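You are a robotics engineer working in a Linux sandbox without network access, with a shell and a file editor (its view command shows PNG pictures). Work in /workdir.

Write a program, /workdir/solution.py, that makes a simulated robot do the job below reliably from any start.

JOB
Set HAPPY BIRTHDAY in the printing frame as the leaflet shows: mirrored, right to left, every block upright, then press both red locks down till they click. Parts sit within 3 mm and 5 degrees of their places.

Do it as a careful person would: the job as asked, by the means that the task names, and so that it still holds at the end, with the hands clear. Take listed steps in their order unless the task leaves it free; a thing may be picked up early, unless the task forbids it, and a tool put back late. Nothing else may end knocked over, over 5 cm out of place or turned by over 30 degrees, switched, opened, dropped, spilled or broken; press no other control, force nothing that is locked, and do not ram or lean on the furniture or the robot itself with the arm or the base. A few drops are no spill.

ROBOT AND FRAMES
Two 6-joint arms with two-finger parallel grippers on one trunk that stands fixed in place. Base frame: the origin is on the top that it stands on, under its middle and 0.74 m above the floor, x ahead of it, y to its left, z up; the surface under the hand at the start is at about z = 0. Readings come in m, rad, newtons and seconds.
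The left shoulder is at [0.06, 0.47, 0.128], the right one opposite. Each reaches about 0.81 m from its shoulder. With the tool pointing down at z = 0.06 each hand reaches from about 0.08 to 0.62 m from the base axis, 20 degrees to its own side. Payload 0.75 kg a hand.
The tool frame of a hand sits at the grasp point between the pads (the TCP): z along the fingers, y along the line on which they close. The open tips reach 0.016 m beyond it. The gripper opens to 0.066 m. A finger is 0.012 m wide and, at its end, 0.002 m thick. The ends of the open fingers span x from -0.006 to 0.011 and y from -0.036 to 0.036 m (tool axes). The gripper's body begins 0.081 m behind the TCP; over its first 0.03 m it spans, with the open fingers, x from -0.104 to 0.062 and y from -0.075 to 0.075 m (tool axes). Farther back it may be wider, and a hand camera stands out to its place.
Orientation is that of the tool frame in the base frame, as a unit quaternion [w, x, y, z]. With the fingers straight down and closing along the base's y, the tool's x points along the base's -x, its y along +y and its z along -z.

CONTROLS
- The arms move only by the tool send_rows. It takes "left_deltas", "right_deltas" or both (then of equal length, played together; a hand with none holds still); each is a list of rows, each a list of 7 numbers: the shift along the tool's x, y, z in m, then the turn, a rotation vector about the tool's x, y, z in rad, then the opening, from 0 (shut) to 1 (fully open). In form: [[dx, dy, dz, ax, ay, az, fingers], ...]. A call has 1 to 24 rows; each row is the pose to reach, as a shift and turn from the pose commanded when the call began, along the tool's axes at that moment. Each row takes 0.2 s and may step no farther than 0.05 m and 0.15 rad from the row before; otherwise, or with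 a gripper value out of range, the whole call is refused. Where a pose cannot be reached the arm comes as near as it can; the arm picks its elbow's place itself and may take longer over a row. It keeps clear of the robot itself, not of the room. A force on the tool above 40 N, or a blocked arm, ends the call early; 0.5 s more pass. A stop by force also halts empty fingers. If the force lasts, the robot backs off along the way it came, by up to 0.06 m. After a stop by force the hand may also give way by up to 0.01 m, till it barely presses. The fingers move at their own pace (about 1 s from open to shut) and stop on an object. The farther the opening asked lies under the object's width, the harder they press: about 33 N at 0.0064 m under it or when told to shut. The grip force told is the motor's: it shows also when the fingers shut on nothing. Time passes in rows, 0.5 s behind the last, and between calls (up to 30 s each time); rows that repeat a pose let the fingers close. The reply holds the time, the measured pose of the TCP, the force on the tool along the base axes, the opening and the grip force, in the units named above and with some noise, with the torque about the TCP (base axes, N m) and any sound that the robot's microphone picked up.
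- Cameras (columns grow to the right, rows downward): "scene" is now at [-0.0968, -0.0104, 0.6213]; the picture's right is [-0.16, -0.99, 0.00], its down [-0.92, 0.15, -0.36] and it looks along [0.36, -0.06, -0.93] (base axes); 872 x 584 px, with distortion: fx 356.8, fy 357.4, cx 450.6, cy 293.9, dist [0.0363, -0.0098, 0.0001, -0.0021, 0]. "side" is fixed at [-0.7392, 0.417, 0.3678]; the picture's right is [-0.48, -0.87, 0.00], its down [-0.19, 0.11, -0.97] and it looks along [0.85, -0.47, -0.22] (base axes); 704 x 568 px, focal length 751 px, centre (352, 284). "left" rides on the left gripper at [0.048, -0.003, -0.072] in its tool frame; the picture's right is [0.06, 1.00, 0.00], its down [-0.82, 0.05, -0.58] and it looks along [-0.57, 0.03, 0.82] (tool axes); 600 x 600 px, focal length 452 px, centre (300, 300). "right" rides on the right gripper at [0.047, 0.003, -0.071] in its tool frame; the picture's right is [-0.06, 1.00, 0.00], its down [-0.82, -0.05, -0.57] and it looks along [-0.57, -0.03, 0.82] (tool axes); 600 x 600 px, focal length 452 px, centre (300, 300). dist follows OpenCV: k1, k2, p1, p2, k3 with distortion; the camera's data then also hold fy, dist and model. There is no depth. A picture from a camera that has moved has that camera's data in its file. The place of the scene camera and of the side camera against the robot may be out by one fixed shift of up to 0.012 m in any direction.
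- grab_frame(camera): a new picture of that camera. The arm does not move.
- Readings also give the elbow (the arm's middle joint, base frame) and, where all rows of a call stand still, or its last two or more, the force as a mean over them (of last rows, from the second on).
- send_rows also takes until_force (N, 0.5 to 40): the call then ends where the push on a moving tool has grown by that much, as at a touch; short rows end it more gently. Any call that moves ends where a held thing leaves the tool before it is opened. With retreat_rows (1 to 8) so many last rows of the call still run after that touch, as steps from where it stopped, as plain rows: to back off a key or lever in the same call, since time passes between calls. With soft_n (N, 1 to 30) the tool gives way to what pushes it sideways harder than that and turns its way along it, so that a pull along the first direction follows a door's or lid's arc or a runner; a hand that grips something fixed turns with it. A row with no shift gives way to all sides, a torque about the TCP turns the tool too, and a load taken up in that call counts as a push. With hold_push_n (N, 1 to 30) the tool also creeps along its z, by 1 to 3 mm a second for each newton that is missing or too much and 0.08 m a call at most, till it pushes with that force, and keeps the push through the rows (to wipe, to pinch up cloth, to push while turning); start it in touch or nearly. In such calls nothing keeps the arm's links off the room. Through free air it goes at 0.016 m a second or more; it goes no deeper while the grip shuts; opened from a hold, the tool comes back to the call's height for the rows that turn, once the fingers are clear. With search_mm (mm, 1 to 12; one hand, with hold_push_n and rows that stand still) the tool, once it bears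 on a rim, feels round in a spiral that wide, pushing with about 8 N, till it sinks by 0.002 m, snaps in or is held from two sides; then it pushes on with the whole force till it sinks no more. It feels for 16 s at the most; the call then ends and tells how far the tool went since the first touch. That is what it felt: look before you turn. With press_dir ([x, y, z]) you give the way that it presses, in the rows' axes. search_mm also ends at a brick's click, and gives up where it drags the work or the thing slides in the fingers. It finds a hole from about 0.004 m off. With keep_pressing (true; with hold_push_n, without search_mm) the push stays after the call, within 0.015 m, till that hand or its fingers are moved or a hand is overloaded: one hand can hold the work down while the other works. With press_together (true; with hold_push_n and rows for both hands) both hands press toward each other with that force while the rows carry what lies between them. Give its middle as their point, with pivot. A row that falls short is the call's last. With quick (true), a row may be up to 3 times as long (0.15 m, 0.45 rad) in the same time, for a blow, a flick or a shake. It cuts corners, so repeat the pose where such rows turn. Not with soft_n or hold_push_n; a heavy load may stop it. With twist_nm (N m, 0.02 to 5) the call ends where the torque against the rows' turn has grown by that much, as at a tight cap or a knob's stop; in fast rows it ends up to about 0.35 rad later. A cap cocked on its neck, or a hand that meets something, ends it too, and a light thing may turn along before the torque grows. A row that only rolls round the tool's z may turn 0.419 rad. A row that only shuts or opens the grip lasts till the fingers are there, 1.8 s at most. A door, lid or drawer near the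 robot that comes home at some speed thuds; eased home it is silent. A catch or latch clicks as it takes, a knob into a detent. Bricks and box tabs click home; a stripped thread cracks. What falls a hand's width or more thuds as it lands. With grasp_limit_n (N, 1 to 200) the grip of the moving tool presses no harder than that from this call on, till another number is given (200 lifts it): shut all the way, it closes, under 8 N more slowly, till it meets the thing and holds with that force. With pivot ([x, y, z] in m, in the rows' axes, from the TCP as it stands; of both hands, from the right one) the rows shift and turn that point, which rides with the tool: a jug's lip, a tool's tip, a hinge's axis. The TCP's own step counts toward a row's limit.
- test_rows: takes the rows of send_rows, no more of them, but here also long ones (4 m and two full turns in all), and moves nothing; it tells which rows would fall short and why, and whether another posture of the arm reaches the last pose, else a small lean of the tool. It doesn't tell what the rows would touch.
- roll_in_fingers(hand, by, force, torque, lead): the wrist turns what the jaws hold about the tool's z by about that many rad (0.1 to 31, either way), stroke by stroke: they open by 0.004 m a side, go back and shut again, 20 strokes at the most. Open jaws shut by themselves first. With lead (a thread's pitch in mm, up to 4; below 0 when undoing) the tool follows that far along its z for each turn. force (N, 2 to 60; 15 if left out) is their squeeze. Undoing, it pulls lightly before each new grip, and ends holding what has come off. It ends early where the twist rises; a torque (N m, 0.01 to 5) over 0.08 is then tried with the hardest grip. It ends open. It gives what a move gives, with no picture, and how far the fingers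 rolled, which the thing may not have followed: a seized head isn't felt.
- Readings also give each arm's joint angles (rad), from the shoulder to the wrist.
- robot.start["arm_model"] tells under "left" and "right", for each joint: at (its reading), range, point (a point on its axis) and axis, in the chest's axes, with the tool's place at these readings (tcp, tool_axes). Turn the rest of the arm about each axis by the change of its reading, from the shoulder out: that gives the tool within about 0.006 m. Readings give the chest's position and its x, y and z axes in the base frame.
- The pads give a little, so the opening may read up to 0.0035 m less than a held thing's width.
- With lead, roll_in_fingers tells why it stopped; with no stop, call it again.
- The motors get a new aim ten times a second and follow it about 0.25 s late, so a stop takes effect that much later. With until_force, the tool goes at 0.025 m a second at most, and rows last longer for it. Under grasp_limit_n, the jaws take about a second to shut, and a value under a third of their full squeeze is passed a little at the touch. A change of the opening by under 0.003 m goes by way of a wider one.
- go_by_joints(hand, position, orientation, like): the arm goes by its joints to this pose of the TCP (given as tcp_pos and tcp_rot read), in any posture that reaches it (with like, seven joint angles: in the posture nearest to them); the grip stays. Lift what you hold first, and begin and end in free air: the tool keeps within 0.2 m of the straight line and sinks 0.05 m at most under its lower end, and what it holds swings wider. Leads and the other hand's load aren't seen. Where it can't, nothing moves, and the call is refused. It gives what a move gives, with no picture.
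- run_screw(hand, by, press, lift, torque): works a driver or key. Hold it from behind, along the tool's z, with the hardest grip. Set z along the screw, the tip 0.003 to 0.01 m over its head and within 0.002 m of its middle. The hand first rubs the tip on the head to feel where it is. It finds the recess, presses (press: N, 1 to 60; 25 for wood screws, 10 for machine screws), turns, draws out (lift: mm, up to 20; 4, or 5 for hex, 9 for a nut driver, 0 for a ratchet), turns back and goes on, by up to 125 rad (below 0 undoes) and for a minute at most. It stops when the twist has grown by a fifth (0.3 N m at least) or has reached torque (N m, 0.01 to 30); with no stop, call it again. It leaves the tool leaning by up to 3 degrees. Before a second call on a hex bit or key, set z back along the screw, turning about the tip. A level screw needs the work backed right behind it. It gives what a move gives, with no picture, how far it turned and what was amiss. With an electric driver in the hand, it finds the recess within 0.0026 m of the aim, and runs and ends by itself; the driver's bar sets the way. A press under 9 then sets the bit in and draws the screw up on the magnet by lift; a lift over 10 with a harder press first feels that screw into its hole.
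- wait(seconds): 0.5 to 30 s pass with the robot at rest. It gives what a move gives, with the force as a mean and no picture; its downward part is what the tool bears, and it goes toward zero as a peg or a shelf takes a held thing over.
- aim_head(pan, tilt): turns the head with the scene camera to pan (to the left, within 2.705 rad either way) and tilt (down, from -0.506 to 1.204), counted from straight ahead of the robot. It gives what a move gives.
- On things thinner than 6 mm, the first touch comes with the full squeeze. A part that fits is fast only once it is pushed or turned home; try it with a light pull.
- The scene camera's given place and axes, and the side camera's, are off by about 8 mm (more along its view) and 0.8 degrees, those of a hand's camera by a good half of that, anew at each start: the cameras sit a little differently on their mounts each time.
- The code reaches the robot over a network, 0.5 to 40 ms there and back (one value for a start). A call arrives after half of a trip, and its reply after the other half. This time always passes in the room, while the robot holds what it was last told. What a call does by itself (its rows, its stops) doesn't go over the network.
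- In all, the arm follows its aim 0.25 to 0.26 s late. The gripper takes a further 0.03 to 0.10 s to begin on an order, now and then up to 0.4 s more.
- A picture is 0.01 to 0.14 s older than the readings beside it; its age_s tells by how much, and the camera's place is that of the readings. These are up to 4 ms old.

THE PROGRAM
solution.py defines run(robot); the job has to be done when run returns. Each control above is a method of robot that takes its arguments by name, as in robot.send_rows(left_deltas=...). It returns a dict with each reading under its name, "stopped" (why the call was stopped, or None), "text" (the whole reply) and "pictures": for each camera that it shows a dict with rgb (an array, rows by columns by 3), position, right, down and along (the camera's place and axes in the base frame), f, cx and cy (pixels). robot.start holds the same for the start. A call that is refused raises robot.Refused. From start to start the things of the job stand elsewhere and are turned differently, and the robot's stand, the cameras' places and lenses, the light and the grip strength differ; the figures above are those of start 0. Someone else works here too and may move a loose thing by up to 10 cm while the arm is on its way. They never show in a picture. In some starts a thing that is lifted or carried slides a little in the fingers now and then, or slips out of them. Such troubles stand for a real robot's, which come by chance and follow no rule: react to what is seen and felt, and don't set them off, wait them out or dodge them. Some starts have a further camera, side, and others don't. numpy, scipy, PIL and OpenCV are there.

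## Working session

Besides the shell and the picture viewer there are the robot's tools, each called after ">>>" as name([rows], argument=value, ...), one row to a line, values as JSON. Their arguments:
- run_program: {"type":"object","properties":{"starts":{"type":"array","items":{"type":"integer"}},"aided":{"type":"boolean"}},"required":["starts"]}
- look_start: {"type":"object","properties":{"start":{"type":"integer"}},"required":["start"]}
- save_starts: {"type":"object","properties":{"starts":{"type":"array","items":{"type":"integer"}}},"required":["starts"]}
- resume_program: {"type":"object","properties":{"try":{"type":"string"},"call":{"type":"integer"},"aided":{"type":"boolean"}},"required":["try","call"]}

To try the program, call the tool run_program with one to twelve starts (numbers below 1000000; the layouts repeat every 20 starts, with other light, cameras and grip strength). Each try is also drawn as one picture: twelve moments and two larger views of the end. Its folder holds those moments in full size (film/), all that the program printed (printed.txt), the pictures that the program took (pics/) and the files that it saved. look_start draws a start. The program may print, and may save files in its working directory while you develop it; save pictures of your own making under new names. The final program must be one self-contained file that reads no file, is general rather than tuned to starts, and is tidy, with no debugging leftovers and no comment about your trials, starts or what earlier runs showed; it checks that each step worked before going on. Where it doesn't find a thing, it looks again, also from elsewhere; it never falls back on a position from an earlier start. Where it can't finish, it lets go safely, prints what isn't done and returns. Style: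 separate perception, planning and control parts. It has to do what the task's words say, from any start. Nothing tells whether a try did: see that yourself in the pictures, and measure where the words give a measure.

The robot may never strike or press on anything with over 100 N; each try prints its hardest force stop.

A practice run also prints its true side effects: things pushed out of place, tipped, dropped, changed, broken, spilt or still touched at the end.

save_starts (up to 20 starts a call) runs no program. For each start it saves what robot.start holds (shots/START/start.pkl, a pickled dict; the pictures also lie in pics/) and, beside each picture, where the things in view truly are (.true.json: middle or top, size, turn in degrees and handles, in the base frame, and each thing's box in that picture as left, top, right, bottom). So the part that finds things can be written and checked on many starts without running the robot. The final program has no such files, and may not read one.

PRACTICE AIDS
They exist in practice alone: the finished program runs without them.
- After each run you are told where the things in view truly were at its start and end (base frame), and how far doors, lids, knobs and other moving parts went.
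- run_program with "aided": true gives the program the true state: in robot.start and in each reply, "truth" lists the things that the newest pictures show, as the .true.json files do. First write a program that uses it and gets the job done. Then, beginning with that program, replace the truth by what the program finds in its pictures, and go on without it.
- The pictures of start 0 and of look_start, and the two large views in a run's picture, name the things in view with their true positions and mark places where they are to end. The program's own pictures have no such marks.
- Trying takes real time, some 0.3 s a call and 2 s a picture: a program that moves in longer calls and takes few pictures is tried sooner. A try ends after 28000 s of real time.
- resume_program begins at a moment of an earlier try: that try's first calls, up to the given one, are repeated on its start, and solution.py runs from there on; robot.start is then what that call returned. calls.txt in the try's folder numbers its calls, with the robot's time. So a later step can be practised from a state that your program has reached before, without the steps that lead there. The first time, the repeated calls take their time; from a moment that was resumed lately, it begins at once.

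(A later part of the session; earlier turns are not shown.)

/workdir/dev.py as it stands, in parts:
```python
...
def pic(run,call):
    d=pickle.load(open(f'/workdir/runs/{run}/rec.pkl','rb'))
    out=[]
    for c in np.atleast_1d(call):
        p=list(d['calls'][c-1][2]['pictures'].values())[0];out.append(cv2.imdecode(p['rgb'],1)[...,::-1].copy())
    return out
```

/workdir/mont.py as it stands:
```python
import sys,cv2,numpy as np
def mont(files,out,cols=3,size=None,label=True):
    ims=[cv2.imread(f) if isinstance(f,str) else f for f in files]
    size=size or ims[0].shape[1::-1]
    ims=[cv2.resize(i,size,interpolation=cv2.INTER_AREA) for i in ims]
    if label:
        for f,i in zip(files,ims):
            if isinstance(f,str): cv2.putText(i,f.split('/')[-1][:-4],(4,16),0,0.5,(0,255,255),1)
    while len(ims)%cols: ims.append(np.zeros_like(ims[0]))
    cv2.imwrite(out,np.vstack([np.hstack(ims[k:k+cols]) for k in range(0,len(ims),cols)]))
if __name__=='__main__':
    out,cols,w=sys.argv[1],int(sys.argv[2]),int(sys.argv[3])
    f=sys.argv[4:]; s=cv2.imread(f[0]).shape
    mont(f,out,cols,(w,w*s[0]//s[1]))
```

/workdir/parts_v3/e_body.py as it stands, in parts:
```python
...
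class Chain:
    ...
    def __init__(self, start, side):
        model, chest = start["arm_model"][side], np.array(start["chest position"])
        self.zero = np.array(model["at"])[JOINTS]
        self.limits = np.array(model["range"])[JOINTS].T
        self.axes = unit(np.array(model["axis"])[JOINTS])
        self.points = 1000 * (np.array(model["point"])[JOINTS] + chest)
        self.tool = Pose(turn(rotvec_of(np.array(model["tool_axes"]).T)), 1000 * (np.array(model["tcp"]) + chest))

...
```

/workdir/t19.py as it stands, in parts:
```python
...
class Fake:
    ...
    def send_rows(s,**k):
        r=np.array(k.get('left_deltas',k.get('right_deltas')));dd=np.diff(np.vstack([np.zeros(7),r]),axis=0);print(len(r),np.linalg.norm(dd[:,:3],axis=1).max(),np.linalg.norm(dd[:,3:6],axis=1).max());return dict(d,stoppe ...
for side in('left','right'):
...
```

>>> run_program(starts=[1,2,3,4,5,6], aided=true)

```text
start 1: the program ran to its end; ended at 304 s after 233 calls; force stops 1, the hardest at 44 N; side effects: ty low5 h is still touched; picture: runs/019_start1/film.png
truly, at the start (base frame, m): printing frame middle [0.156, -0.012, 0.009], turned -91.0 degrees; candle ornament block middle [0.12, -0.235, 0.02], turned -90.0 degrees; letter h block middle [0.18, -0.175, 0.02], turned -88.0 degrees; letter a block middle [0.173, 0.241, 0.02], turned -95.0 degrees; letter p block middle [0.06, -0.175, 0.02], turned -94.0 degrees; letter p block middle [0.06, -0.295, 0.02], turned -87.0 degrees; letter y block middle [0.24, -0.235, 0.02], turned -88.0 degrees; candle ornament block middle [0.115, 0.303, 0.02], turned -92.0 degrees; letter b block middle [0.055, 0.306, 0.02], turned -88.0 degrees; letter i block middle [0.113, 0.243, 0.02], turned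 -92.0 degrees; letter r block middle [0.12, -0.175, 0.02], turned -84.0 degrees; letter t block middle [0.11, 0.183, 0.02], turned -96.0 degrees; letter h block middle [0.18, -0.235, 0.02], turned -89.0 degrees; letter d block middle [0.175, 0.301, 0.02], turned -92.0 degrees; letter a block middle [0.06, -0.235, 0.02], turned -92.0 degrees; letter y block middle [0.053, 0.246, 0.02], turned -91.0 degrees
truly, at the end (base frame, m): printing frame middle [0.156, -0.012, 0.009], turned -91.0 degrees; candle ornament block middle [0.179, -0.088, 0.02], turned -91.0 degrees; letter h block middle [0.182, -0.169, 0.02], turned -89.0 degrees; letter a block middle [0.173, 0.241, 0.02], turned -95.0 degrees; letter p block middle [0.062, -0.168, 0.02], turned -95.0 degrees; letter p block middle [0.061, -0.288, 0.02], turned -87.0 degrees; letter y block middle [0.242, -0.229, 0.02], turned -88.0 degrees; candle ornament block middle [0.115, 0.303, 0.02], turned -92.0 degrees; letter b block middle [0.055, 0.306, 0.02], turned -88.0 degrees; letter i block middle [0.113, 0.243, 0.02], turned -92.0 degrees; letter r block middle [0.122, -0.168, 0.02], turned -85.0 degrees; letter t block middle [0.11, 0.183, 0.02], turned -96.0 degrees; letter h block middle [0.12, -0.236, 0.019], turned -91.0 degrees; letter d block middle [0.175, 0.301, 0.02], turned -92.0 degrees; letter a block middle [0.062, -0.228, 0.02], turned -92.0 degrees; letter y block middle [0.053, 0.246, 0.02], turned -91.0 degrees
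 0.07] width 0.0205
H in the far row: what the hand held has left it
H in the far row: something holds the right arm back
H in the far row: stopped in row 5 (right hand): the force on the tool passed its limit at 44 N (the readings are from after the stop); the commanded pose is now the measured one
H in the far row: something holds the right arm back
H in the far row: something holds the right arm back
H in the far row: something holds the right arm back
H in the far row: something holds the right arm back
H in the far row: something holds the right arm back
H in the far row: something holds the right arm back
H in the far row: something holds the right arm back
H in the far row: something holds the right arm back
H in the far row: something holds the right arm back
H in the far row: something holds the right arm back
H in the far row: something holds the right arm back
H in the far row: something holds the right arm back
H in the far row: something holds the right arm back
H in the far row: something holds the right arm back
H in the far row: something holds the right arm back
H in the far row: something holds the right arm back
H in the far row: something holds the right arm back
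H in the far row: something holds the right arm back
H in the far row: something holds the right arm back
H in the far row: something holds the right arm back
H in the far row: something holds the right arm back
H in the far row: something holds the right arm back
H in the far row: something holds the right arm back
H in the far row: something holds the right arm back
H in the far row: something holds the right arm back
H in the far row: something holds the right arm back
H in the far row: something holds the right arm back
Giving up: the H in the far row doesn't work out
The right hand isn't back at rest: something holds the right arm back
The right hand isn't back at rest: something holds the right arm back
The right hand isn't back at rest: something holds the right arm back
Not done: set the H in the far row; set the A in the far row; set the P in the far row; set the P in the far row; set the Y in the far row; set the candles in the far row; set the B in the near row; set the I in the near row; set the R in the near row; set the T in the near row; set the H in the near row; set the D in the near row; set the A in the near row; set the Y in the near row; set the lock in the far row; set the lock in the near row; press the lock in the far row; press the lock in the near row

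start 2: the program ran to its end; ended at 816 s after 629 calls; force stops 0; side effects: none; picture: runs/019_start2/film.png
truly, at the start (base frame, m): printing frame middle [0.168, 0.015, 0.009], turned -91.0 degrees; candle ornament block middle [0.114, -0.251, 0.02], turned -85.0 degrees; letter h block middle [0.168, -0.186, 0.02], turned -83.0 degrees; letter a block middle [0.178, 0.245, 0.02], turned -92.0 degrees; letter p block middle [0.048, -0.196, 0.02], turned -89.0 degrees; letter p block middle [0.059, -0.316, 0.02], turned -81.0 degrees; letter y block middle [0.233, -0.24, 0.02], turned -83.0 degrees; candle ornament block middle [0.118, 0.305, 0.02], turned -89.0 degrees; letter b block middle [0.058, 0.304, 0.02], turned -86.0 degrees; letter i block middle [0.118, 0.245, 0.02], turned -89.0 degrees; letter r block middle [0.108, -0.191, 0.02], turned -79.0 degrees; letter t block middle [0.119, 0.185, 0.02], turned -93.0 degrees; letter h block middle [0.173, -0.245, 0.02], turned -84.0 degrees; letter d block middle [0.178, 0.305, 0.02], turned -90.0 degrees; letter a block middle [0.054, -0.256, 0.02], turned -87.0 degrees; letter y block middle [0.058, 0.244, 0.02], turned -88.0 degrees
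truly, at the end (base frame, m): printing frame middle [0.168, 0.015, 0.009], turned -91.0 degrees; candle ornament block middle [0.191, -0.06, 0.02], turned -91.0 degrees; letter h block middle [0.192, -0.035, 0.02], turned -91.0 degrees; letter a block middle [0.143, 0.053, 0.02], turned -90.0 degrees; letter p block middle [0.192, 0.027, 0.02], turned -90.0 degrees; letter p block middle [0.193, 0.008, 0.02], turned -91.0 degrees; letter y block middle [0.193, 0.047, 0.02], turned -90.0 degrees; candle ornament block middle [0.193, 0.073, 0.02], turned -90.0 degrees; letter b block middle [0.141, -0.063, 0.02], turned -91.0 degrees; letter i block middle [0.142, -0.047, 0.02], turned -91.0 degrees; letter r block middle [0.142, -0.031, 0.02], turned -91.0 degrees; letter t block middle [0.142, -0.011, 0.02], turned -91.0 degrees; letter h block middle [0.143, 0.01, 0.02], turned -91.0 degrees; letter d block middle [0.143, 0.031, 0.02], turned -90.0 degrees; letter a block middle [0.192, -0.013, 0.02], turned -91.0 degrees; letter y block middle [0.143, 0.076, 0.02], turned -91.0 degrees
INJECT 65 row 7 of 13 [ 0.18 -0.11  0.07] width 0.0
H in the far row: the H has slipped out of the fingers
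INJECT 139 row 3 of 6 [ 0.04 -0.19  0.06] width 0.0
P in the far row: the P has slipped out of the fingers
INJECT 179 row 5 of 17 [ 0.22 -0.17  0.07] width 0.0
Y in the far row: the Y has slipped out of the fingers
INJECT 236 row 4 of 6 [0.06 0.3  0.07] width 0.0
B in the near row: the B has slipped out of the fingers
INJECT 332 row 1 of 7 [ 0.18 -0.11  0.03] width 0.0244
H in the near row: what the hand held has left it
INJECT 474 row 3 of 3 [0.14 0.09 0.05] width 0.0
lock in the near row: the lock has slipped out of the fingers
INJECT 517 row 7 of 9 [0.14 0.1  0.07] width 0.0
lock in the near row: the lock has slipped out of the fingers
INJECT 542 row 5 of 9 [0.12 0.19 0.07] width 0.0
lock in the near row: the lock has slipped out of the fingers
Both rows are set and locked.

start 3: the program ran to its end; ended at 755 s after 555 calls; force stops 0; side effects: none; picture: runs/019_start3/film.png
truly, at the start (base frame, m): printing frame middle [0.156, 0.001, 0.009], turned -97.0 degrees; candle ornament block middle [0.12, -0.235, 0.02], turned -90.0 degrees; letter h block middle [0.18, -0.175, 0.02], turned -88.0 degrees; letter a block middle [0.18, 0.235, 0.02], turned -93.0 degrees; letter p block middle [0.06, -0.175, 0.02], turned -94.0 degrees; letter p block middle [0.06, -0.295, 0.02], turned -87.0 degrees; letter y block middle [0.24, -0.235, 0.02], turned -88.0 degrees; candle ornament block middle [0.12, 0.295, 0.02], turned -90.0 degrees; letter b block middle [0.06, 0.295, 0.02], turned -86.0 degrees; letter i block middle [0.12, 0.235, 0.02], turned -89.0 degrees; letter r block middle [0.12, -0.175, 0.02], turned -84.0 degrees; letter t block middle [0.12, 0.175, 0.02], turned -94.0 degrees; letter h block middle [0.18, -0.235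, 0.02], turned -89.0 degrees; letter d block middle [0.18, 0.295, 0.02], turned -90.0 degrees; letter a block middle [0.06, -0.235, 0.02], turned -92.0 degrees; letter y block middle [0.06, 0.235, 0.02], turned -89.0 degrees
truly, at the end (base frame, m): printing frame middle [0.156, 0.001, 0.009], turned -97.0 degrees; candle ornament block middle [0.171, -0.076, 0.02], turned -97.0 degrees; letter h block middle [0.13, -0.001, 0.02], turned -97.0 degrees; letter a block middle [0.136, 0.042, 0.02], turned -97.0 degrees; letter p block middle [0.182, 0.01, 0.02], turned -97.0 degrees; letter p block middle [0.18, -0.009, 0.02], turned -97.0 degrees; letter y block middle [0.184, 0.03, 0.02], turned -97.0 degrees; candle ornament block middle [0.188, 0.055, 0.02], turned -97.0 degrees; letter b block middle [0.122, -0.074, 0.02], turned -97.0 degrees; letter i block middle [0.124, -0.058, 0.02], turned -97.0 degrees; letter r block middle [0.125, -0.041, 0.02], turned -97.0 degrees; letter t block middle [0.128, -0.022, 0.02], turned -97.0 degrees; letter h block middle [0.175, -0.052, 0.02], turned -97.0 degrees; letter d block middle [0.133, 0.02, 0.02], turned -97.0 degrees; letter a block middle [0.177, -0.03, 0.02], turned -97.0 degrees; letter y block middle [0.138, 0.064, 0.02], turned -97.0 degrees
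INJECT 80 row 4 of 6 [ 0.06 -0.24  0.06] width 0.0
A in the far row: the A has slipped out of the fingers
INJECT 184 row 13 of 21 [0.11 0.03 0.07] width 0.0
B in the near row: the B has slipped out of the fingers
INJECT 270 row 12 of 12 [ 0.13 -0.02  0.07] width 0.0
T in the near row: the T has slipped out of the fingers
INJECT 368 row 6 of 12 [0.16 0.12 0.07] width 0.0
A in the near row: the A has slipped out of the fingers
A in the near row: the A no longer lies as it did
INJECT 432 row 3 of 4 [0.14 0.06 0.04] width 0.0243
Y in the near row: what the hand held has left it
Both rows are set and locked.

start 4: the program ran to its end; ended at 1261 s after 731 calls; force stops 0; side effects: none; picture: runs/019_start4/film.png
truly, at the start (base frame, m): printing frame middle [0.171, -0.009, 0.009], turned -81.0 degrees; candle ornament block middle [0.12, -0.235, 0.02], turned -90.0 degrees; letter h block middle [0.18, -0.175, 0.02], turned -88.0 degrees; letter a block middle [0.181, 0.235, 0.02], turned -90.0 degrees; letter p block middle [0.06, -0.175, 0.02], turned -94.0 degrees; letter p block middle [0.06, -0.295, 0.02], turned -87.0 degrees; letter y block middle [0.24, -0.235, 0.02], turned -88.0 degrees; candle ornament block middle [0.119, 0.292, 0.02], turned -88.0 degrees; letter b block middle [0.059, 0.29, 0.02], turned -84.0 degrees; letter i block middle [0.121, 0.232, 0.02], turned -87.0 degrees; letter r block middle [0.12, -0.175, 0.02], turned -84.0 degrees; letter t block middle [0.123, 0.172, 0.02], turned -91.0 degrees; letter h block middle [0.18, -0.235, 0.02], turned -89.0 degrees; letter d block middle [0.179, 0.295, 0.02], turned -88.0 degrees; letter a block middle [0.06, -0.235, 0.02], turned -92.0 degrees; letter y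 block middle [0.061, 0.23, 0.02], turned -87.0 degrees
truly, at the end (base frame, m): printing frame middle [0.171, -0.009, 0.009], turned -81.0 degrees; candle ornament block middle [0.207, -0.079, 0.02], turned -81.0 degrees; letter h block middle [0.18, -0.175, 0.02], turned -88.0 degrees; letter a block middle [0.181, 0.235, 0.02], turned -90.0 degrees; letter p block middle [0.194, 0.006, 0.02], turned -81.0 degrees; letter p block middle [0.197, -0.012, 0.02], turned -81.0 degrees; letter y block middle [0.191, 0.027, 0.02], turned -81.0 degrees; candle ornament block middle [0.187, 0.051, 0.02], turned -81.0 degrees; letter b block middle [0.159, -0.091, 0.02], turned -81.0 degrees; letter i block middle [0.156, -0.075, 0.02], turned -81.0 degrees; letter r block middle [0.074, -0.067, 0.012], turned -87.0 degrees; letter t block middle [0.123, 0.173, 0.02], turned -91.0 degrees; letter h block middle [0.204, -0.055, 0.02], turned -81.0 degrees; letter d block middle [0.179, 0.295, 0.02], turned -88.0 degrees; letter a block middle [0.2, -0.033, 0.02], turned -81.0 degrees; letter y block middle [0.061, 0.23, 0.02], turned -87.0 degrees
INJECT 74 row 2 of 2 [ 0.2  -0.04  0.05] width 0.0
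H in the far row: the H has slipped out of the fingers
INJECT 99 row 5 of 12 [ 0.17 -0.12  0.07] width 0.0
H in the far row: the H has slipped out of the fingers
The H in the far row doesn't sit right.
H in the far row: the H no longer lies as it did
INJECT 289 row 6 of 6 [0.06 0.3  0.07] width 0.0
B in the near row: the B has slipped out of the fingers
INJECT 348 row 5 of 8 [ 0.15 -0.07  0.07] width 0.0
R in the near row: the R has slipped out of the fingers
R in the near row: the R no longer lies as it did
R in the near row: the R no longer lies as it did
R in the near row: the R no longer lies as it did
R in the near row: the R no longer lies as it did
R in the near row: the R no longer lies as it did
R in the near row: the R no longer lies as it did
R in the near row: the R no longer lies as it did
R in the near row: the R no longer lies as it did
R in the near row: the R no longer lies as it did
R in the near row: the R no longer lies as it did
R in the near row: the R no longer lies as it did
R in the near row: the R no longer lies as it did
R in the near row: the R no longer lies as it did
R in the near row: the R no longer lies as it did
Giving up: the R in the near row doesn't work out
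Not done: set the R in the near row; set the T in the near row; set the H in the near row; set the D in the near row; set the A in the near row; set the Y in the near row; set the lock in the far row; set the lock in the near row; press the lock in the far row; press the lock in the near row

start 5: the program ran to its end; ended at 509 s after 394 calls; force stops 27, the hardest at 46 N; side effects: ty top6 y is still touched; picture: runs/019_start5/film.png
truly, at the start (base frame, m): printing frame middle [0.147, 0.011, 0.009], turned -89.0 degrees; candle ornament block middle [0.123, -0.24, 0.02], turned -90.0 degrees; letter h block middle [0.183, -0.18, 0.02], turned -88.0 degrees; letter a block middle [0.18, 0.235, 0.02], turned -93.0 degrees; letter p block middle [0.063, -0.18, 0.02], turned -94.0 degrees; letter p block middle [0.063, -0.3, 0.02], turned -86.0 degrees; letter y block middle [0.243, -0.24, 0.02], turned -88.0 degrees; candle ornament block middle [0.12, 0.295, 0.02], turned -90.0 degrees; letter b block middle [0.06, 0.295, 0.02], turned -86.0 degrees; letter i block middle [0.12, 0.235, 0.02], turned -89.0 degrees; letter r block middle [0.123, -0.18, 0.02], turned -84.0 degrees; letter t block middle [0.12, 0.175, 0.02], turned -94.0 degrees; letter h block middle [0.183, -0.24, 0.02], turned -89.0 degrees; letter d block middle [0.18, 0.295, 0.02], turned -90.0 degrees; letter a block middle [0.063, -0.24, 0.02], turned -92.0 degrees; letter y block middle [0.06, 0.235, 0.02], turned -89.0 degrees
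truly, at the end (base frame, m): printing frame middle [0.147, 0.011, 0.009], turned -89.0 degrees; candle ornament block middle [0.173, -0.063, 0.02], turned -89.0 degrees; letter h block middle [0.184, -0.175, 0.02], turned -89.0 degrees; letter a block middle [0.18, 0.235, 0.02], turned -93.0 degrees; letter p block middle [0.171, 0.024, 0.02], turned -89.0 degrees; letter p block middle [0.172, 0.005, 0.02], turned -89.0 degrees; letter y block middle [0.063, -0.241, 0.02], turned -85.0 degrees; candle ornament block middle [0.12, 0.295, 0.02], turned -90.0 degrees; letter b block middle [0.06, 0.295, 0.02], turned -86.0 degrees; letter i block middle [0.12, 0.235, 0.02], turned -89.0 degrees; letter r block middle [0.124, -0.174, 0.02], turned -85.0 degrees; letter t block middle [0.12, 0.175, 0.02], turned -94.0 degrees; letter h block middle [0.173, -0.038, 0.02], turned -89.0 degrees; letter d block middle [0.18, 0.295, 0.02], turned -90.0 degrees; letter a block middle [0.172, -0.016, 0.02], turned -89.0 degrees; letter y block middle [0.06, 0.235, 0.02], turned -89.0 degrees
e is now the measured one
Y in the far row: stopped in row 6 (right hand): the force on the tool passed its limit at 45 N (the readings are from after the stop); the commanded pose is now the measured one
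Y in the far row: stopped in row 6 (right hand): the force on the tool passed its limit at 46 N (the readings are from after the stop); the commanded pose is now the measured one
Y in the far row: stopped in row 6 (right hand): the force on the tool passed its limit at 43 N (the readings are from after the stop); the commanded pose is now the measured one
Y in the far row: stopped in row 6 (right hand): the force on the tool passed its limit at 43 N (the readings are from after the stop); the commanded pose is now the measured one
Y in the far row: stopped in row 6 (right hand): the force on the tool passed its limit at 40 N (the readings are from after the stop); the commanded pose is now the measured one
Y in the far row: stopped in row 6 (right hand): the force on the tool passed its limit at 44 N (the readings are from after the stop); the commanded pose is now the measured one
Y in the far row: stopped in row 6 (right hand): the force on the tool passed its limit at 44 N (the readings are from after the stop); the commanded pose is now the measured one
Y in the far row: stopped in row 6 (right hand): the force on the tool passed its limit at 42 N (the readings are from after the stop); the commanded pose is now the measured one
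Giving up: the Y in the far row doesn't work out
The right hand isn't back at rest: stopped in row 6 (right hand): the force on the tool passed its limit at 40 N (the readings are from after the stop); the commanded pose is now the measured one
The right hand isn't back at rest: stopped in row 6 (right hand): the force on the tool passed its limit at 43 N (the readings are from after the stop); the commanded pose is now the measured one
The right hand isn't back at rest: stopped in row 5 (right hand): the force on the tool passed its limit at 43 N (the readings are from after the stop); the commanded pose is now the measured one
Not done: set the Y in the far row; set the candles in the far row; set the B in the near row; set the I in the near row; set the R in the near row; set the T in the near row; set the H in the near row; set the D in the near row; set the A in the near row; set the Y in the near row; set the lock in the far row; set the lock in the near row; press the lock in the far row; press the lock in the near row

start 6: the program ran to its end; ended at 812 s after 436 calls; force stops 0; side effects: none; picture: runs/019_start6/film.png
truly, at the start (base frame, m): printing frame middle [0.145, 0.014, 0.009], turned -92.0 degrees; candle ornament block middle [0.12, -0.235, 0.02], turned -90.0 degrees; letter h block middle [0.18, -0.175, 0.02], turned -88.0 degrees; letter a block middle [0.179, 0.238, 0.02], turned -94.0 degrees; letter p block middle [0.06, -0.175, 0.02], turned -94.0 degrees; letter p block middle [0.06, -0.295, 0.02], turned -87.0 degrees; letter y block middle [0.24, -0.235, 0.02], turned -88.0 degrees; candle ornament block middle [0.121, 0.299, 0.02], turned -91.0 degrees; letter b block middle [0.061, 0.3, 0.02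], turned -87.0 degrees; letter i block middle [0.119, 0.239, 0.02], turned -91.0 degrees; letter r block middle [0.12, -0.175, 0.02], turned -84.0 degrees; letter t block middle [0.118, 0.179, 0.02], turned -95.0 degrees; letter h block middle [0.18, -0.235, 0.02], turned -89.0 degrees; letter d block middle [0.181, 0.298, 0.02], turned -91.0 degrees; letter a block middle [0.06, -0.235, 0.02], turned -92.0 degrees; letter y block middle [0.059, 0.24, 0.02], turned -90.0 degrees
truly, at the end (base frame, m): printing frame middle [0.145, 0.014, 0.009], turned -92.0 degrees; candle ornament block middle [0.168, -0.061, 0.02], turned -92.0 degrees; letter h block middle [0.18, -0.175, 0.02], turned -88.0 degrees; letter a block middle [0.179, 0.238, 0.02], turned -94.0 degrees; letter p block middle [0.06, -0.175, 0.02], turned -94.0 degrees; letter p block middle [0.075, -0.244, 0.021], turned -21.0 degrees; letter y block middle [0.24, -0.235, 0.02], turned -88.0 degrees; candle ornament block middle [0.121, 0.299, 0.02], turned -91.0 degrees; letter b block middle [0.061, 0.3, 0.02], turned -87.0 degrees; letter i block middle [0.119, 0.239, 0.02], turned -91.0 degrees; letter r block middle [0.12, -0.175, 0.02], turned -84.0 degrees; letter t block middle [0.118, 0.179, 0.02], turned -95.0 degrees; letter h block middle [0.168, -0.037, 0.02], turned -92.0 degrees; letter d block middle [0.181, 0.298, 0.02], turned -91.0 degrees; letter a block middle [0.169, -0.015, 0.02], turned -92.0 degrees; letter y block middle [0.059, 0.24, 0.02], turned -90.0 degrees
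INJECT 47 row 3 of 6 [ 0.12 -0.24  0.06] width 0.0
candles in the far row: the candles has slipped out of the fingers
INJECT 79 row 7 of 12 [ 0.17 -0.09  0.07] width 0.0
H in the far row: the H has slipped out of the fingers
H in the far row: the H no longer lies as it did
INJECT 171 row 13 of 19 [ 0.15 -0.05  0.07] width 0.0
P in the far row: the P has slipped out of the fingers
P in the far row: something holds the right arm back
INJECT 237 row 5 of 7 [ 0.06 -0.23  0.07] width 0.0
P in the far row: the P has slipped out of the fingers
P in the far row: something holds the right arm back
P in the far row: something holds the right arm back
P in the far row: something holds the right arm back
P in the far row: something holds the right arm back
P in the far row: something holds the right arm back
P in the far row: something holds the right arm back
P in the far row: something holds the right arm back
P in the far row: something holds the right arm back
P in the far row: something holds the right arm back
P in the far row: something holds the right arm back
P in the far row: something holds the right arm back
P in the far row: something holds the right arm back
Giving up: the P in the far row doesn't work out
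Not done: set the P in the far row; set the P in the far row; set the Y in the far row; set the candles in the far row; set the B in the near row; set the I in the near row; set the R in the near row; set the T in the near row; set the H in the near row; set the D in the near row; set the A in the near row; set the Y in the near row; set the lock in the far row; set the lock in the near row; press the lock in the far row; press the lock in the near row
```

```bash
cd /workdir && grep -n -A22 INJECT runs/019_start1/notes.txt | cut -c1-220 | head -50; echo ------; grep -B3 -A14 INJECT runs/019_start5/notes.txt | cut -c1-220 | tail -45
```

```text
48:69: INJECT 4 11 [180.8 -167.8 67.7]
49-70: STOPPED what the hand held has left it 20.50 [174.7 -167.0 69.4]
50-70: SETBACK H in the far row what the hand held has left it
51-75: SETBACK H in the far row something holds the right arm back
52-80: STOPPED stopped in row 5 (right hand): the force on the tool passed its limit at 44 N (the readings are from after the stop); the commanded pose is now the measured one 20.50 [115.6 -229.8 44.7]
53-80: SETBACK H in the far row stopped in row 5 (right hand): the force on the tool passed its limit at 44 N (the readings are from after the stop); the commanded pose is now the measured one
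54-85: SETBACK H in the far row something holds the right arm back
55-90: SETBACK H in the far row something holds the right arm back
56-95: SETBACK H in the far row something holds the right arm back
57-100: SETBACK H in the far row something holds the right arm back
58-105: SETBACK H in the far row something holds the right arm back
59-110: SETBACK H in the far row something holds the right arm back
60-115: SETBACK H in the far row something holds the right arm back
61-120: SETBACK H in the far row something holds the right arm back
62-125: SETBACK H in the far row something holds the right arm back
63-130: SETBACK H in the far row something holds the right arm back
64-135: SETBACK H in the far row something holds the right arm back
65-140: SETBACK H in the far row something holds the right arm back
66-145: SETBACK H in the far row something holds the right arm back
67-150: SETBACK H in the far row something holds the right arm back
68-155: SETBACK H in the far row something holds the right arm back
69-160: SETBACK H in the far row something holds the right arm back
70-165: SETBACK H in the far row something holds the right arm back
------
199: SET H in the far row [-0.2 1.0 -0.6 0.4 -0.0 0.0]
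199:   confirm A 1.00 [0.0 0.1 -2.2 -0.2 0.1 -0.1]
199: SET A in the far row [0.0 2.2 -2.2 -0.2 0.1 -0.1]
199:   confirm P 1.00 [-0.1 0.1 -1.4 0.1 -0.0 -0.3]
199: SET P in the far row [-0.1 2.0 -1.4 0.1 -0.0 -0.3]
199: plan P right 0.82 39.00 lean 0.00 None
201: ((P 0.94 [61.6 -238.0 8.8]))
--
203:   settled 0 [1.0 0.0 -0.3 0.1 0.0 0.1]
204:   settled 0 [-0.3 -0.7 -0.1 0.0 -0.1 -0.0]
205:   width 24.40 22.70 [5.1 0.7 27.0]
205: INJECT 3 6 [70.9 -235.5 53.7]
206: STOPPED what the hand held has left it 0.00 [62.9 -233.1 61.0]
206: SETBACK P in the far row the P has slipped out of the fingers
210:   frame 0.98 277 [0.1 0.3 0.2 -0.1 0.1 0.0]
212: ((R 0.89 [121.6 -175.0 5.7]) (P 0.93 [62.8 -237.5 6.6]) (lock 0.94 [122.5 -296.2 7.8]))
214:   frame 0.96 390 [-0.0 -0.4 0.0 -0.0 -0.2 0.0]
214:   confirm candles 1.00 [-0.2 0.1 -0.7 0.3 0.0 -0.1]
214: SET candles in the far row [-0.2 0.7 -0.7 0.3 0.0 -0.1]
214:   confirm H 1.00 [-0.1 0.0 -0.7 0.4 -0.0 0.0]
214: SET H in the far row [-0.1 1.0 -0.7 0.4 -0.0 0.0]
214:   confirm A 1.00 [0.1 -0.0 -2.2 -0.1 0.1 -0.1]
214: SET A in the far row [0.1 2.2 -2.2 -0.1 0.1 -0.1]
214:   confirm P 1.00 [0.0 0.1 -1.6 0.0 -0.0 -0.1]
214: SET P in the far row [0.0 2.1 -1.6 0.0 -0.0 -0.1]
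214: plan P right 0.82 39.00 lean 0.00 None
--
235:   settled 0 [2.1 -0.6 0.2 0.1 0.1 0.0]
238:   settled 2 [-0.2 -0.2 0.5 0.4 0.2 -0.7]
239:   width 24.40 22.20 [3.4 0.4 26.4]
240: INJECT 12 17 [185.7 9.6 60.9]
241: STOPPED what the hand held has left it 22.40 [176.5 15.4 68.6]
241: SETBACK Y in the far row what the hand held has left it
246: STOPPED stopped in row 6 (right hand): the force on the tool passed its limit at 45 N (the readings are from after the stop); the commanded pose is now the measured one 20.50 [62.3 -232.7 44.9]
246: SETBACK Y in the far row stopped in row 6 (right hand): the force on the tool passed its limit at 45 N (the readings are from after the stop); the commanded pose is now the measured one
251: STOPPED stopped in row 6 (right hand): the force on the tool passed its limit at 42 N (the readings are from after the stop); the commanded pose is now the measured one 20.50 [61.6 -233.3 44.9]
251: SETBACK Y in the far row stopped in row 6 (right hand): the force on the tool passed its limit at 42 N (the readings are from after the stop); the commanded pose is now the measured one
256: STOPPED stopped in row 6 (right hand): the force on the tool passed its limit at 40 N (the readings are from after the stop); the commanded pose is now the measured one 20.50 [61.4 -233.4 45.3]
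256: SETBACK Y in the far row stopped in row 6 (right hand): the force on the tool passed its limit at 40 N (the readings are from after the stop); the commanded pose is now the measured one
261: STOPPED stopped in row 6 (right hand): the force on the tool passed its limit at 43 N (the readings are from after the stop); the commanded pose is now the measured one 20.50 [62.0 -233.1 45.1]
261: SETBACK Y in the far row stopped in row 6 (right hand): the force on the tool passed its limit at 43 N (the readings are from after the stop); the commanded pose is now the measured one
266: STOPPED stopped in row 6 (right hand): the force on the tool passed its limit at 41 N (the readings are from after the stop); the commanded pose is now the measured one 20.50 [61.4 -233.7 44.9]
266: SETBACK Y in the far row stopped in row 6 (right hand): the force on the tool passed its limit at 41 N (the readings are from after the stop); the commanded pose is now the measured one
271: STOPPED stopped in row 6 (right hand): the force on the tool passed its limit at 42 N (the readings are from after the stop); the commanded pose is now the measured one 20.10 [61.8 -233.3 44.9]
271: SETBACK Y in the far row stopped in row 6 (right hand): the force on the tool passed its limit at 42 N (the readings are from after the stop); the commanded pose is now the measured one
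```

```bash
cd /workdir && awk -F: '$1>=348 && $1<=440' runs/019_start4/notes.txt | cut -c1-230 | head -60; echo -----; awk -F: '$1>=237 && $1<=300' runs/019_start6/notes.txt | cut -c1-230 | head -40
```

```text
348: INJECT 5 8 [148.4 -72.3 68.5]
349: STOPPED what the hand held has left it 0.00 [141.4 -69.2 68.7]
349: SETBACK R in the near row the R has slipped out of the fingers
353:   frame 0.99 253 [0.9 -0.1 2.1 -0.6 0.2 0.1]
355: ()
355:   bodies (([129.0 56.0 20.0] 0.79) ([72.0 -65.5 20.0] 0.78) ([168.0 303.5 20.0] 0.70) ([166.5 297.5 20.0] 0.67) ([111.0 38.0 20.0] 0.65))
361:   tumbled R 0.82 0.74 1.06 [151.4 -86.5 32.0] 14.15 31.43
363: ()
363:   bodies (([133.5 53.0 20.0] 0.70) ([150.0 270.5 20.0] 0.63) ([259.5 156.5 20.0] 0.63) ([171.0 227.0 20.0] 0.63) ([148.5 272.0 20.0] 0.61))
365: ()
365:   bodies (([70.5 -65.5 20.0] 0.92) ([127.5 57.5 20.0] 0.75) ([168.0 300.5 20.0] 0.70) ([108.0 38.0 20.0] 0.68) ([28.5 233.0 20.0] 0.67))
371:   tumbled R 0.79 0.95 1.00 [69.6 -64.6 14.7] 4.62 90.04
373:   frame 0.97 305 [-0.4 0.6 0.3 0.0 0.2 0.1]
373:   confirm candles 1.00 [0.0 0.5 -0.4 0.1 -0.0 -0.1]
373: SET candles in the far row [0.0 0.5 -0.4 0.1 -0.0 -0.1]
373:   confirm H 1.00 [0.4 0.6 -0.3 0.2 0.1 0.1]
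373: SET H in the far row [0.4 0.7 -0.3 0.2 0.1 0.1]
373:   confirm A 1.00 [-0.1 1.1 -1.3 -0.2 0.1 -0.0]
373: SET A in the far row [-0.1 1.4 -1.3 -0.2 0.1 -0.0]
373:   confirm B 0.98 [-0.2 0.4 -0.7 -0.2 -0.2 -0.2]
373: SET B in the near row [-0.2 0.5 -0.7 -0.2 -0.2 -0.2]
373:   confirm I 1.00 [0.1 0.4 -0.2 -0.0 -0.0 -0.2]
373: SET I in the near row [0.1 0.8 -0.2 -0.0 -0.0 -0.2]
375:   frame 0.95 263 [0.1 -0.0 -0.1 0.0 -0.1 -0.0]
375:   confirm P 1.00 [-0.1 -0.1 -0.3 0.1 0.1 0.3]
375: SET P in the far row [-0.1 0.2 -0.3 0.1 0.1 0.3]
375:   confirm P 0.99 [-0.2 0.5 -0.6 0.1 0.0 0.3]
375: SET P in the far row [-0.2 0.5 -0.6 0.1 0.0 0.3]
375:   confirm Y 1.00 [0.6 0.8 -1.1 -0.1 0.0 0.1]
375: SET Y in the far row [0.6 1.2 -1.1 -0.1 0.0 0.1]
375:   confirm candles 1.00 [0.4 1.0 -0.4 0.4 0.0 -0.3]
375: SET candles in the far row [0.4 1.1 -0.4 0.4 0.0 -0.3]
375: plan R right 7.80 39.00 lean 44.04 [237.8 -226.9 10.1 12.0 1.6 14.9]
381:   tumbled R 0.81 0.93 0.99 [70.0 -64.8 15.9] 5.68 90.19
381: plan R right 7.83 39.00 lean 44.19 [237.8 -226.8 10.1 12.1 1.6 14.9]
384:   confirm R 0.12 [1.6 0.4 0.4 -0.0 0.1 0.1]
391:   tumbled R 0.79 0.96 1.02 [70.0 -64.7 16.1] 5.78 90.18
391: SETBACK R in the near row the R no longer lies as it did
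395:   frame 0.98 242 [0.1 0.1 0.6 -0.0 0.2 -0.0]
397:   frame 0.98 307 [-0.3 0.2 0.1 0.1 0.2 0.0]
397:   confirm candles 1.00 [0.1 0.1 -0.5 0.1 -0.0 -0.0]
397: SET candles in the far row [0.1 0.6 -0.5 0.1 -0.0 -0.0]
397:   confirm H 1.00 [0.4 0.1 -0.4 0.3 0.1 0.1]
397: SET H in the far row [0.4 0.8 -0.4 0.3 0.1 0.1]
397:   confirm A 1.00 [-0.0 0.3 -1.6 -0.1 0.1 0.0]
397: SET A in the far row [-0.0 1.8 -1.6 -0.1 0.1 0.0]
397:   confirm B 0.98 [-0.1 -0.1 -0.5 -0.3 -0.2 -0.3]
397: SET B in the near row [-0.1 0.4 -0.5 -0.3 -0.2 -0.3]
397:   confirm I 1.00 [0.1 0.0 -0.2 0.0 -0.0 -0.3]
397: SET I in the near row [0.1 0.9 -0.2 0.0 -0.0 -0.3]
399:   frame 0.96 266 [0.1 -0.5 0.1 -0.0 -0.0 0.0]
399:   confirm P 1.00 [-0.1 -0.0 -0.2 0.1 0.1 0.3]
399: SET P in the far row [-0.1 0.2 -0.2 0.1 0.1 0.3]
399:   confirm P 1.00 [-0.2 0.0 -0.6 0.2 0.0 0.4]
399: SET P in the far row [-0.2 0.5 -0.6 0.2 0.0 0.4]
399:   confirm Y 1.00 [0.6 0.2 -1.3 -0.1 0.1 0.1]
399: SET Y in the far row [0.6 1.4 -1.3 -0.1 0.1 0.1]
399:   confirm candles 1.00 [0.5 0.5 -0.9 0.4 0.1 -0.3]
399: SET candles in the far row [0.5 1.6 -0.9 0.4 0.1 -0.3]
399: plan R right 7.83 39.00 lean 44.18 [237.8 -226.8 10.1 12.1 1.6 14.9]
-----
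237:   width 18.20 23.10 [-6.9 -0.5 15.2]
237: INJECT 5 7 [63.7 -232.1 72.0]
238: STOPPED what the hand held has left it 0.00 [66.3 -225.8 75.5]
238: SETBACK P in the far row the P has slipped out of the fingers
242:   frame 0.99 280 [0.6 0.0 0.1 -0.1 -0.0 -0.0]
244: ((R 0.87 [128.3 -173.3 5.4]) (L 0.54 [77.9 -247.5 7.5]) (P 0.91 [67.3 -173.1 6.1]) (lock 0.92 [126.9 -294.7 7.7]))
244:   bodies (([82.5 -241.0 20.0] 0.84) ([105.0 66.5 20.0] 0.75) ([27.0 194.0 20.0] 0.70) ([27.0 201.5 20.0] 0.69) ([43.5 110.0 20.0] 0.63))
250:   tumbled P 0.77 0.64 1.06 [81.3 -243.8 18.6] 5.42 88.72
256:   tumbled P 0.79 0.65 0.80 [83.0 -241.2 17.4] 2.69 101.86
258:   frame 0.99 412 [-0.8 -0.3 -0.3 0.0 0.2 -0.0]
258:   confirm candles 1.00 [0.4 -0.0 -0.7 0.2 0.0 -0.1]
258: SET candles in the far row [0.4 0.6 -0.7 0.2 0.0 -0.1]
258:   confirm H 1.00 [0.3 -0.0 -0.6 0.4 0.0 0.0]
258: SET H in the far row [0.3 1.0 -0.6 0.4 0.0 0.0]
258:   confirm A 1.00 [0.6 0.1 -2.0 -0.1 0.1 0.1]
258: SET A in the far row [0.6 2.2 -2.0 -0.1 0.1 0.1]
258: plan P right 61.23 33.00 lean 101.86 [66.6 -223.3 20.8 69.3 -69.3 69.3]
264:   tumbled P 0.81 0.75 1.16 [81.7 -243.7 18.3] 5.71 89.94
264: plan P right 7.63 33.00 lean 43.94 [129.1 -235.9 10.6 0.0 -11.9 0.0]
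266: SETBACK P in the far row something holds the right arm back
270:   frame 1.00 282 [0.7 0.1 0.1 -0.1 -0.1 0.0]
272:   frame 0.99 413 [-0.7 -0.1 -0.2 0.1 0.2 0.0]
272:   confirm candles 1.00 [0.4 -0.0 -0.6 0.2 0.0 -0.0]
272: SET candles in the far row [0.4 0.6 -0.6 0.2 0.0 -0.0]
272:   confirm H 1.00 [0.3 0.1 -0.8 0.3 0.0 0.1]
272: SET H in the far row [0.3 1.0 -0.8 0.3 0.0 0.1]
272:   confirm A 1.00 [0.6 0.0 -2.0 -0.1 0.1 0.1]
272: SET A in the far row [0.6 2.3 -2.0 -0.1 0.1 0.1]
272: plan P right 7.62 33.00 lean 43.94 [129.1 -235.9 10.6 0.0 -11.9 0.0]
278:   tumbled P 0.83 0.72 1.13 [81.8 -243.8 17.8] 5.11 89.62
278: plan P right 7.55 33.00 lean 43.62 [129.0 -235.9 10.6 0.0 -11.6 0.0]
280: SETBACK P in the far row something holds the right arm back
284:   frame 1.00 282 [0.6 -0.2 0.0 -0.2 -0.0 0.0]
286:   frame 0.99 411 [-0.3 0.1 -0.3 0.0 0.1 0.1]
286:   confirm candles 1.00 [0.4 0.0 -0.7 0.2 0.0 -0.1]
286: SET candles in the far row [0.4 0.6 -0.7 0.2 0.0 -0.1]
286:   confirm H 1.00 [0.2 -0.2 -0.4 0.4 0.1 0.1]
286: SET H in the far row [0.2 0.9 -0.4 0.4 0.1 0.1]
286:   confirm A 1.00 [0.5 0.1 -2.1 -0.1 0.2 0.1]
286: SET A in the far row [0.5 2.3 -2.1 -0.1 0.2 0.1]
```

```bash
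cd /workdir && cat > t48.py <<'E'
exec(open('dev.py').read())
d=pickle.load(open('runs/019_start6/rec.pkl','rb'))
for c in (265,266,267,268):
    n,k,r=d['calls'][c-1];print(c,n,len(k.get('right_deltas',[])),r.get('stopped'),r['text'][:700].replace('\n',' | '));print()
ims=pic('019_start4',[380,384])+pic('019_start6',[262,264])
cv2.imwrite('v/a.png',np.hstack([cv2.resize(i,(450,450)) for i in ims]))
E
python3 t48.py
```

```text
265 send_rows 22 None time: 486.5 | left_tcp_pos: [0.1807, 0.3215, 0.1914] | left_tcp_rot: [-0.002, 0.713, 0.7, -0.032] | left_force: [0.3, -0.2, 0.5] | left_moment: [0.0, 0.02, 0.0] | left_gripper_width: 0.066 | left_grasp_force: 0.1 | left_joint angles: [0.822, -0.555, 0.0, 2.206, 0.063, 1.494, -0.771] | left_elbow: [-0.0131, 0.549, 0.414] | right_tcp_pos: [0.0692, -0.3036, 0.0796] | right_tcp_rot: [0.316, -0.516, 0.766, 0.217] | right_force: [0.8, 1.1, 1.8] | right_moment: [-0.02, 0.02, 0.04] | right_gripper_width: 0.066 | right_grasp_force: 0.1 | right_joint angles: [2.456, -0.997, 0.0, 2.979, -0.878, 1.07, 1.679] | right_elbow: [0.23, -0.609, 0.341] | right joints allow a turn about the tool's z of: [0.0, 0.0] | chest position: [0.0001, 0.0001

266 send_rows 4 None time: 487.6 | left_tcp_pos: [0.1807, 0.3215, 0.1914] | left_tcp_rot: [-0.002, 0.713, 0.7, -0.032] | left_force: [-0.3, 0.6, 0.0] | left_moment: [-0.04, 0.0, 0.01] | left_gripper_width: 0.066 | left_grasp_force: 0.1 | left_joint angles: [0.822, -0.555, 0.0, 2.206, 0.063, 1.494, -0.771] | left_elbow: [-0.0131, 0.549, 0.414] | right_tcp_pos: [0.0697, -0.3016, 0.0771] | right_tcp_rot: [0.318, -0.514, 0.766, 0.218] | right_force: [0.0, 0.1, 1.5] | right_moment: [-0.01, 0.02, 0.0] | right_gripper_width: 0.033 | right_grasp_force: 0.1 | right_joint angles: [2.436, -0.976, 0.0, 2.988, -0.897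, 1.04, 1.695] | right_elbow: [0.2238, -0.6091, 0.3449] | right hand out of reach, approached as far as the arm can: row 1 (row 1: the arm would

267 send_rows 2 None time: 488.4 | left_tcp_pos: [0.1807, 0.3215, 0.1914] | left_tcp_rot: [-0.002, 0.713, 0.7, -0.032] | left_force: [-0.9, -1.0, -0.5] | left_moment: [0.02, 0.04, 0.01] | left_gripper_width: 0.066 | left_grasp_force: 0.0 | left_joint angles: [0.822, -0.555, 0.0, 2.206, 0.063, 1.494, -0.771] | left_elbow: [-0.0131, 0.549, 0.414] | right_tcp_pos: [0.0713, -0.3066, 0.0779] | right_tcp_rot: [0.319, -0.515, 0.767, 0.213] | right_force: [1.4, 0.6, -1.2] | right_moment: [0.01, 0.02, 0.0] | right_gripper_width: 0.033 | right_grasp_force: 0.1 | right_joint angles: [2.487, -1.005, 0.0, 2.988, -0.871, 1.101, 1.696] | right_elbow: [0.2362, -0.605, 0.339] | right hand out of reach, approached as far as the arm can: row 1 (row 1: the arm woul

268 go_by_joints 0 None time: 489.2 | left_tcp_pos: [0.1807, 0.3215, 0.1914] | left_tcp_rot: [-0.002, 0.713, 0.7, -0.032] | left_force: [-0.8, 0.5, -0.3] | left_moment: [0.02, 0.01, 0.03] | left_gripper_width: 0.066 | left_grasp_force: 0.1 | left_joint angles: [0.822, -0.555, 0.0, 2.206, 0.063, 1.494, -0.771] | left_elbow: [-0.0131, 0.549, 0.414] | right_tcp_pos: [0.0695, -0.3021, 0.0772] | right_tcp_rot: [0.317, -0.514, 0.767, 0.219] | right_force: [-0.3, -0.4, 0.5] | right_moment: [-0.04, -0.02, -0.03] | right_gripper_width: 0.033 | right_grasp_force: 0.0 | right_joint angles: [2.443, -0.983, 0.0, 2.988, -0.892, 1.047, 1.695] | right_elbow: [0.2259, -0.609, 0.344] | chest position: [0.0001, 0.0001, 0.1279] | chest axes: [[1.0, 0.0, 0.0], [0.0, 1.0,
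Traceback (most recent call last):
  File "/workdir/t48.py", line 5, in <module>
    ims=pic('019_start4',[380,384])+pic('019_start6',[262,264])
        ~~~^^^^^^^^^^^^^^^^^^^^^^^^
  File "<string>", line 28, in pic
IndexError: list index out of range
```

View /workdir/v/a.png

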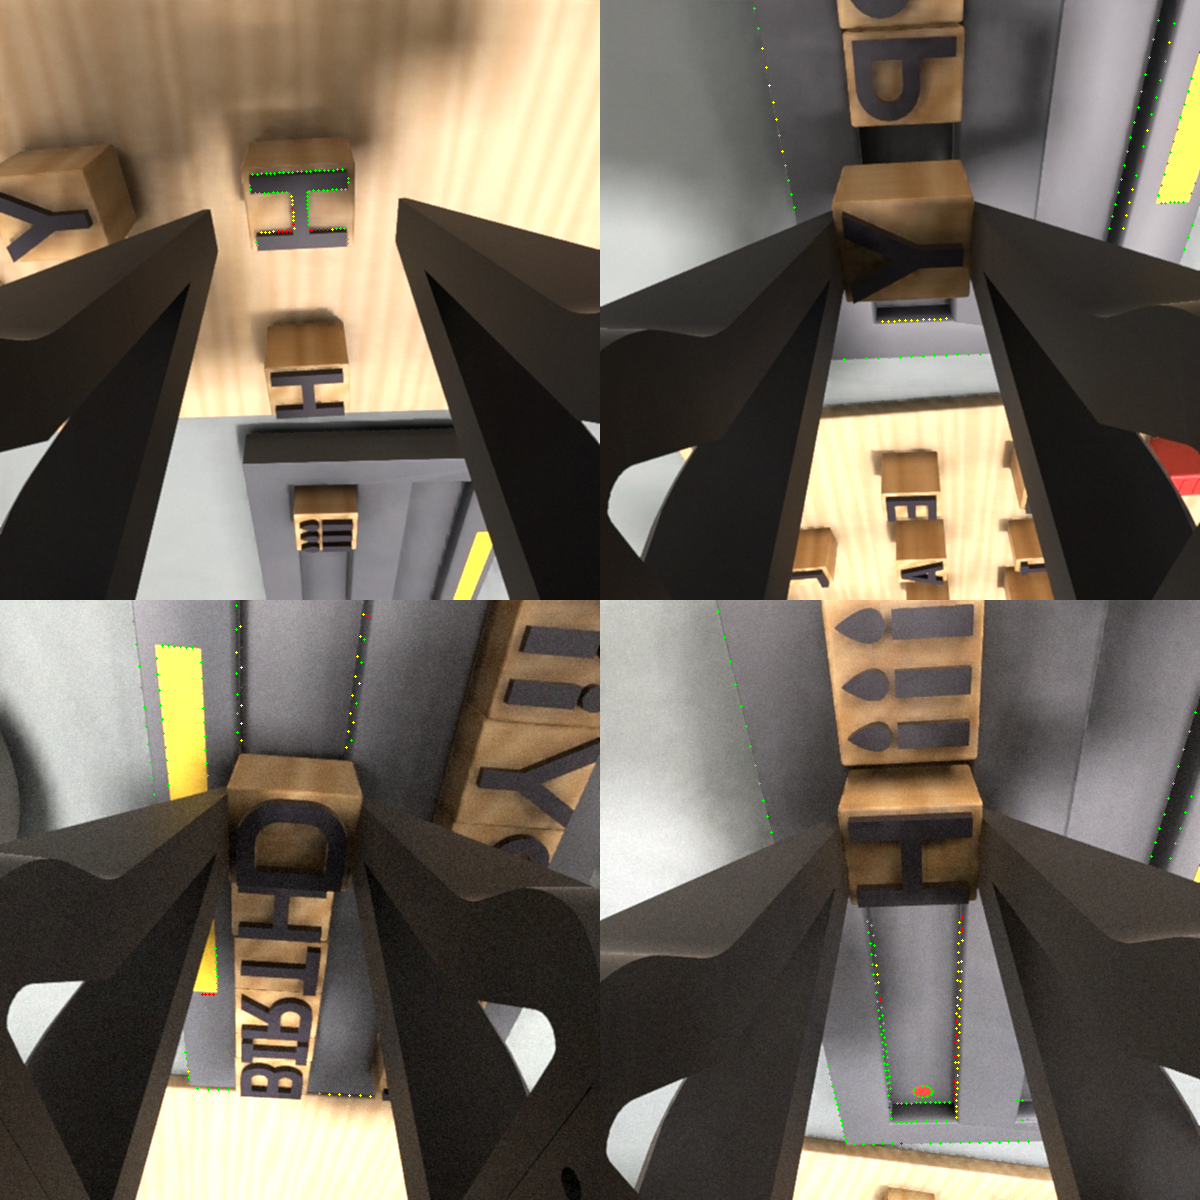

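```bash
cd /workdir && cat > t48.py <<'E'
exec(open('dev.py').read())
d=pickle.load(open('runs/019_start6/rec.pkl','rb'))
for c in (266,267):
    n,k,r=d['calls'][c-1];print(c,n,r['text'][600:1300].replace('\n',' | '));print(list(r.keys()))
print(d['start']['arm_model']['right']['range'])
ims=pic('019_start4',[381,384])+pic('019_start6',[262,264])
cv2.imwrite('v/a.png',np.hstack([cv2.resize(i,(450,450)) for i in ims]))
E
python3 t48.py
```

```text
266 send_rows 6091, 0.3449] | right hand out of reach, approached as far as the arm can: row 1 (row 1: the arm would meet the robot's body; short by 0.009 m and 0.0 rad) | right joints allow a turn about the tool's z of: [0.0, -0.175] | chest position: [0.0001, 0.0001, 0.1279] | chest axes: [[1.0, 0.0, 0.0], [0.0, 1.0, 0.0], [0.0, 0.0, 1.0]] | head pan, tilt: [0.044, 1.201]
['stopped', 'text', 'time', 'left_tcp_pos', 'left_tcp_rot', 'left_force', 'left_moment', 'left_gripper_width', 'left_grasp_force', 'left_joint angles', 'left_elbow', 'right_tcp_pos', 'right_tcp_rot', 'right_force', 'right_moment', 'right_gripper_width', 'right_grasp_force', 'right_joint angles', 'right_elbow', 'right hand out of reach, approached as far as the arm can', "right joints allow a turn about the tool's z of", 'chest position', 'chest axes', 'head pan, tilt', 'truth', 'pictures']
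267 send_rows -0.605, 0.339] | right hand out of reach, approached as far as the arm can: row 1 (row 1: the arm would meet the robot's body; short by 0.04 m and 0.017 rad) | right joints allow a turn about the tool's z of: [0.0, 0.0] | chest position: [0.0001, 0.0001, 0.1279] | chest axes: [[1.0, 0.0, 0.0], [0.0, 1.0, 0.0], [0.0, 0.0, 1.0]] | head pan, tilt: [0.044, 1.201]
['stopped', 'text', 'time', 'left_tcp_pos', 'left_tcp_rot', 'left_force', 'left_moment', 'left_gripper_width', 'left_grasp_force', 'left_joint angles', 'left_elbow', 'right_tcp_pos', 'right_tcp_rot', 'right_force', 'right_moment', 'right_gripper_width', 'right_grasp_force', 'right_joint angles', 'right_elbow', 'right hand out of reach, approached as far as the arm can', "right joints allow a turn about the tool's z of", 'chest position', 'chest axes', 'head pan, tilt', 'truth', 'pictures']
[[-3.05433, 3.05433], [-1.81514, 1.22173], [0.0, 0.0], [0.03491, 3.10669], [-3.05433, 3.05433], [-1.8326, 2.19911], [-3.05433, 3.05433]]
```

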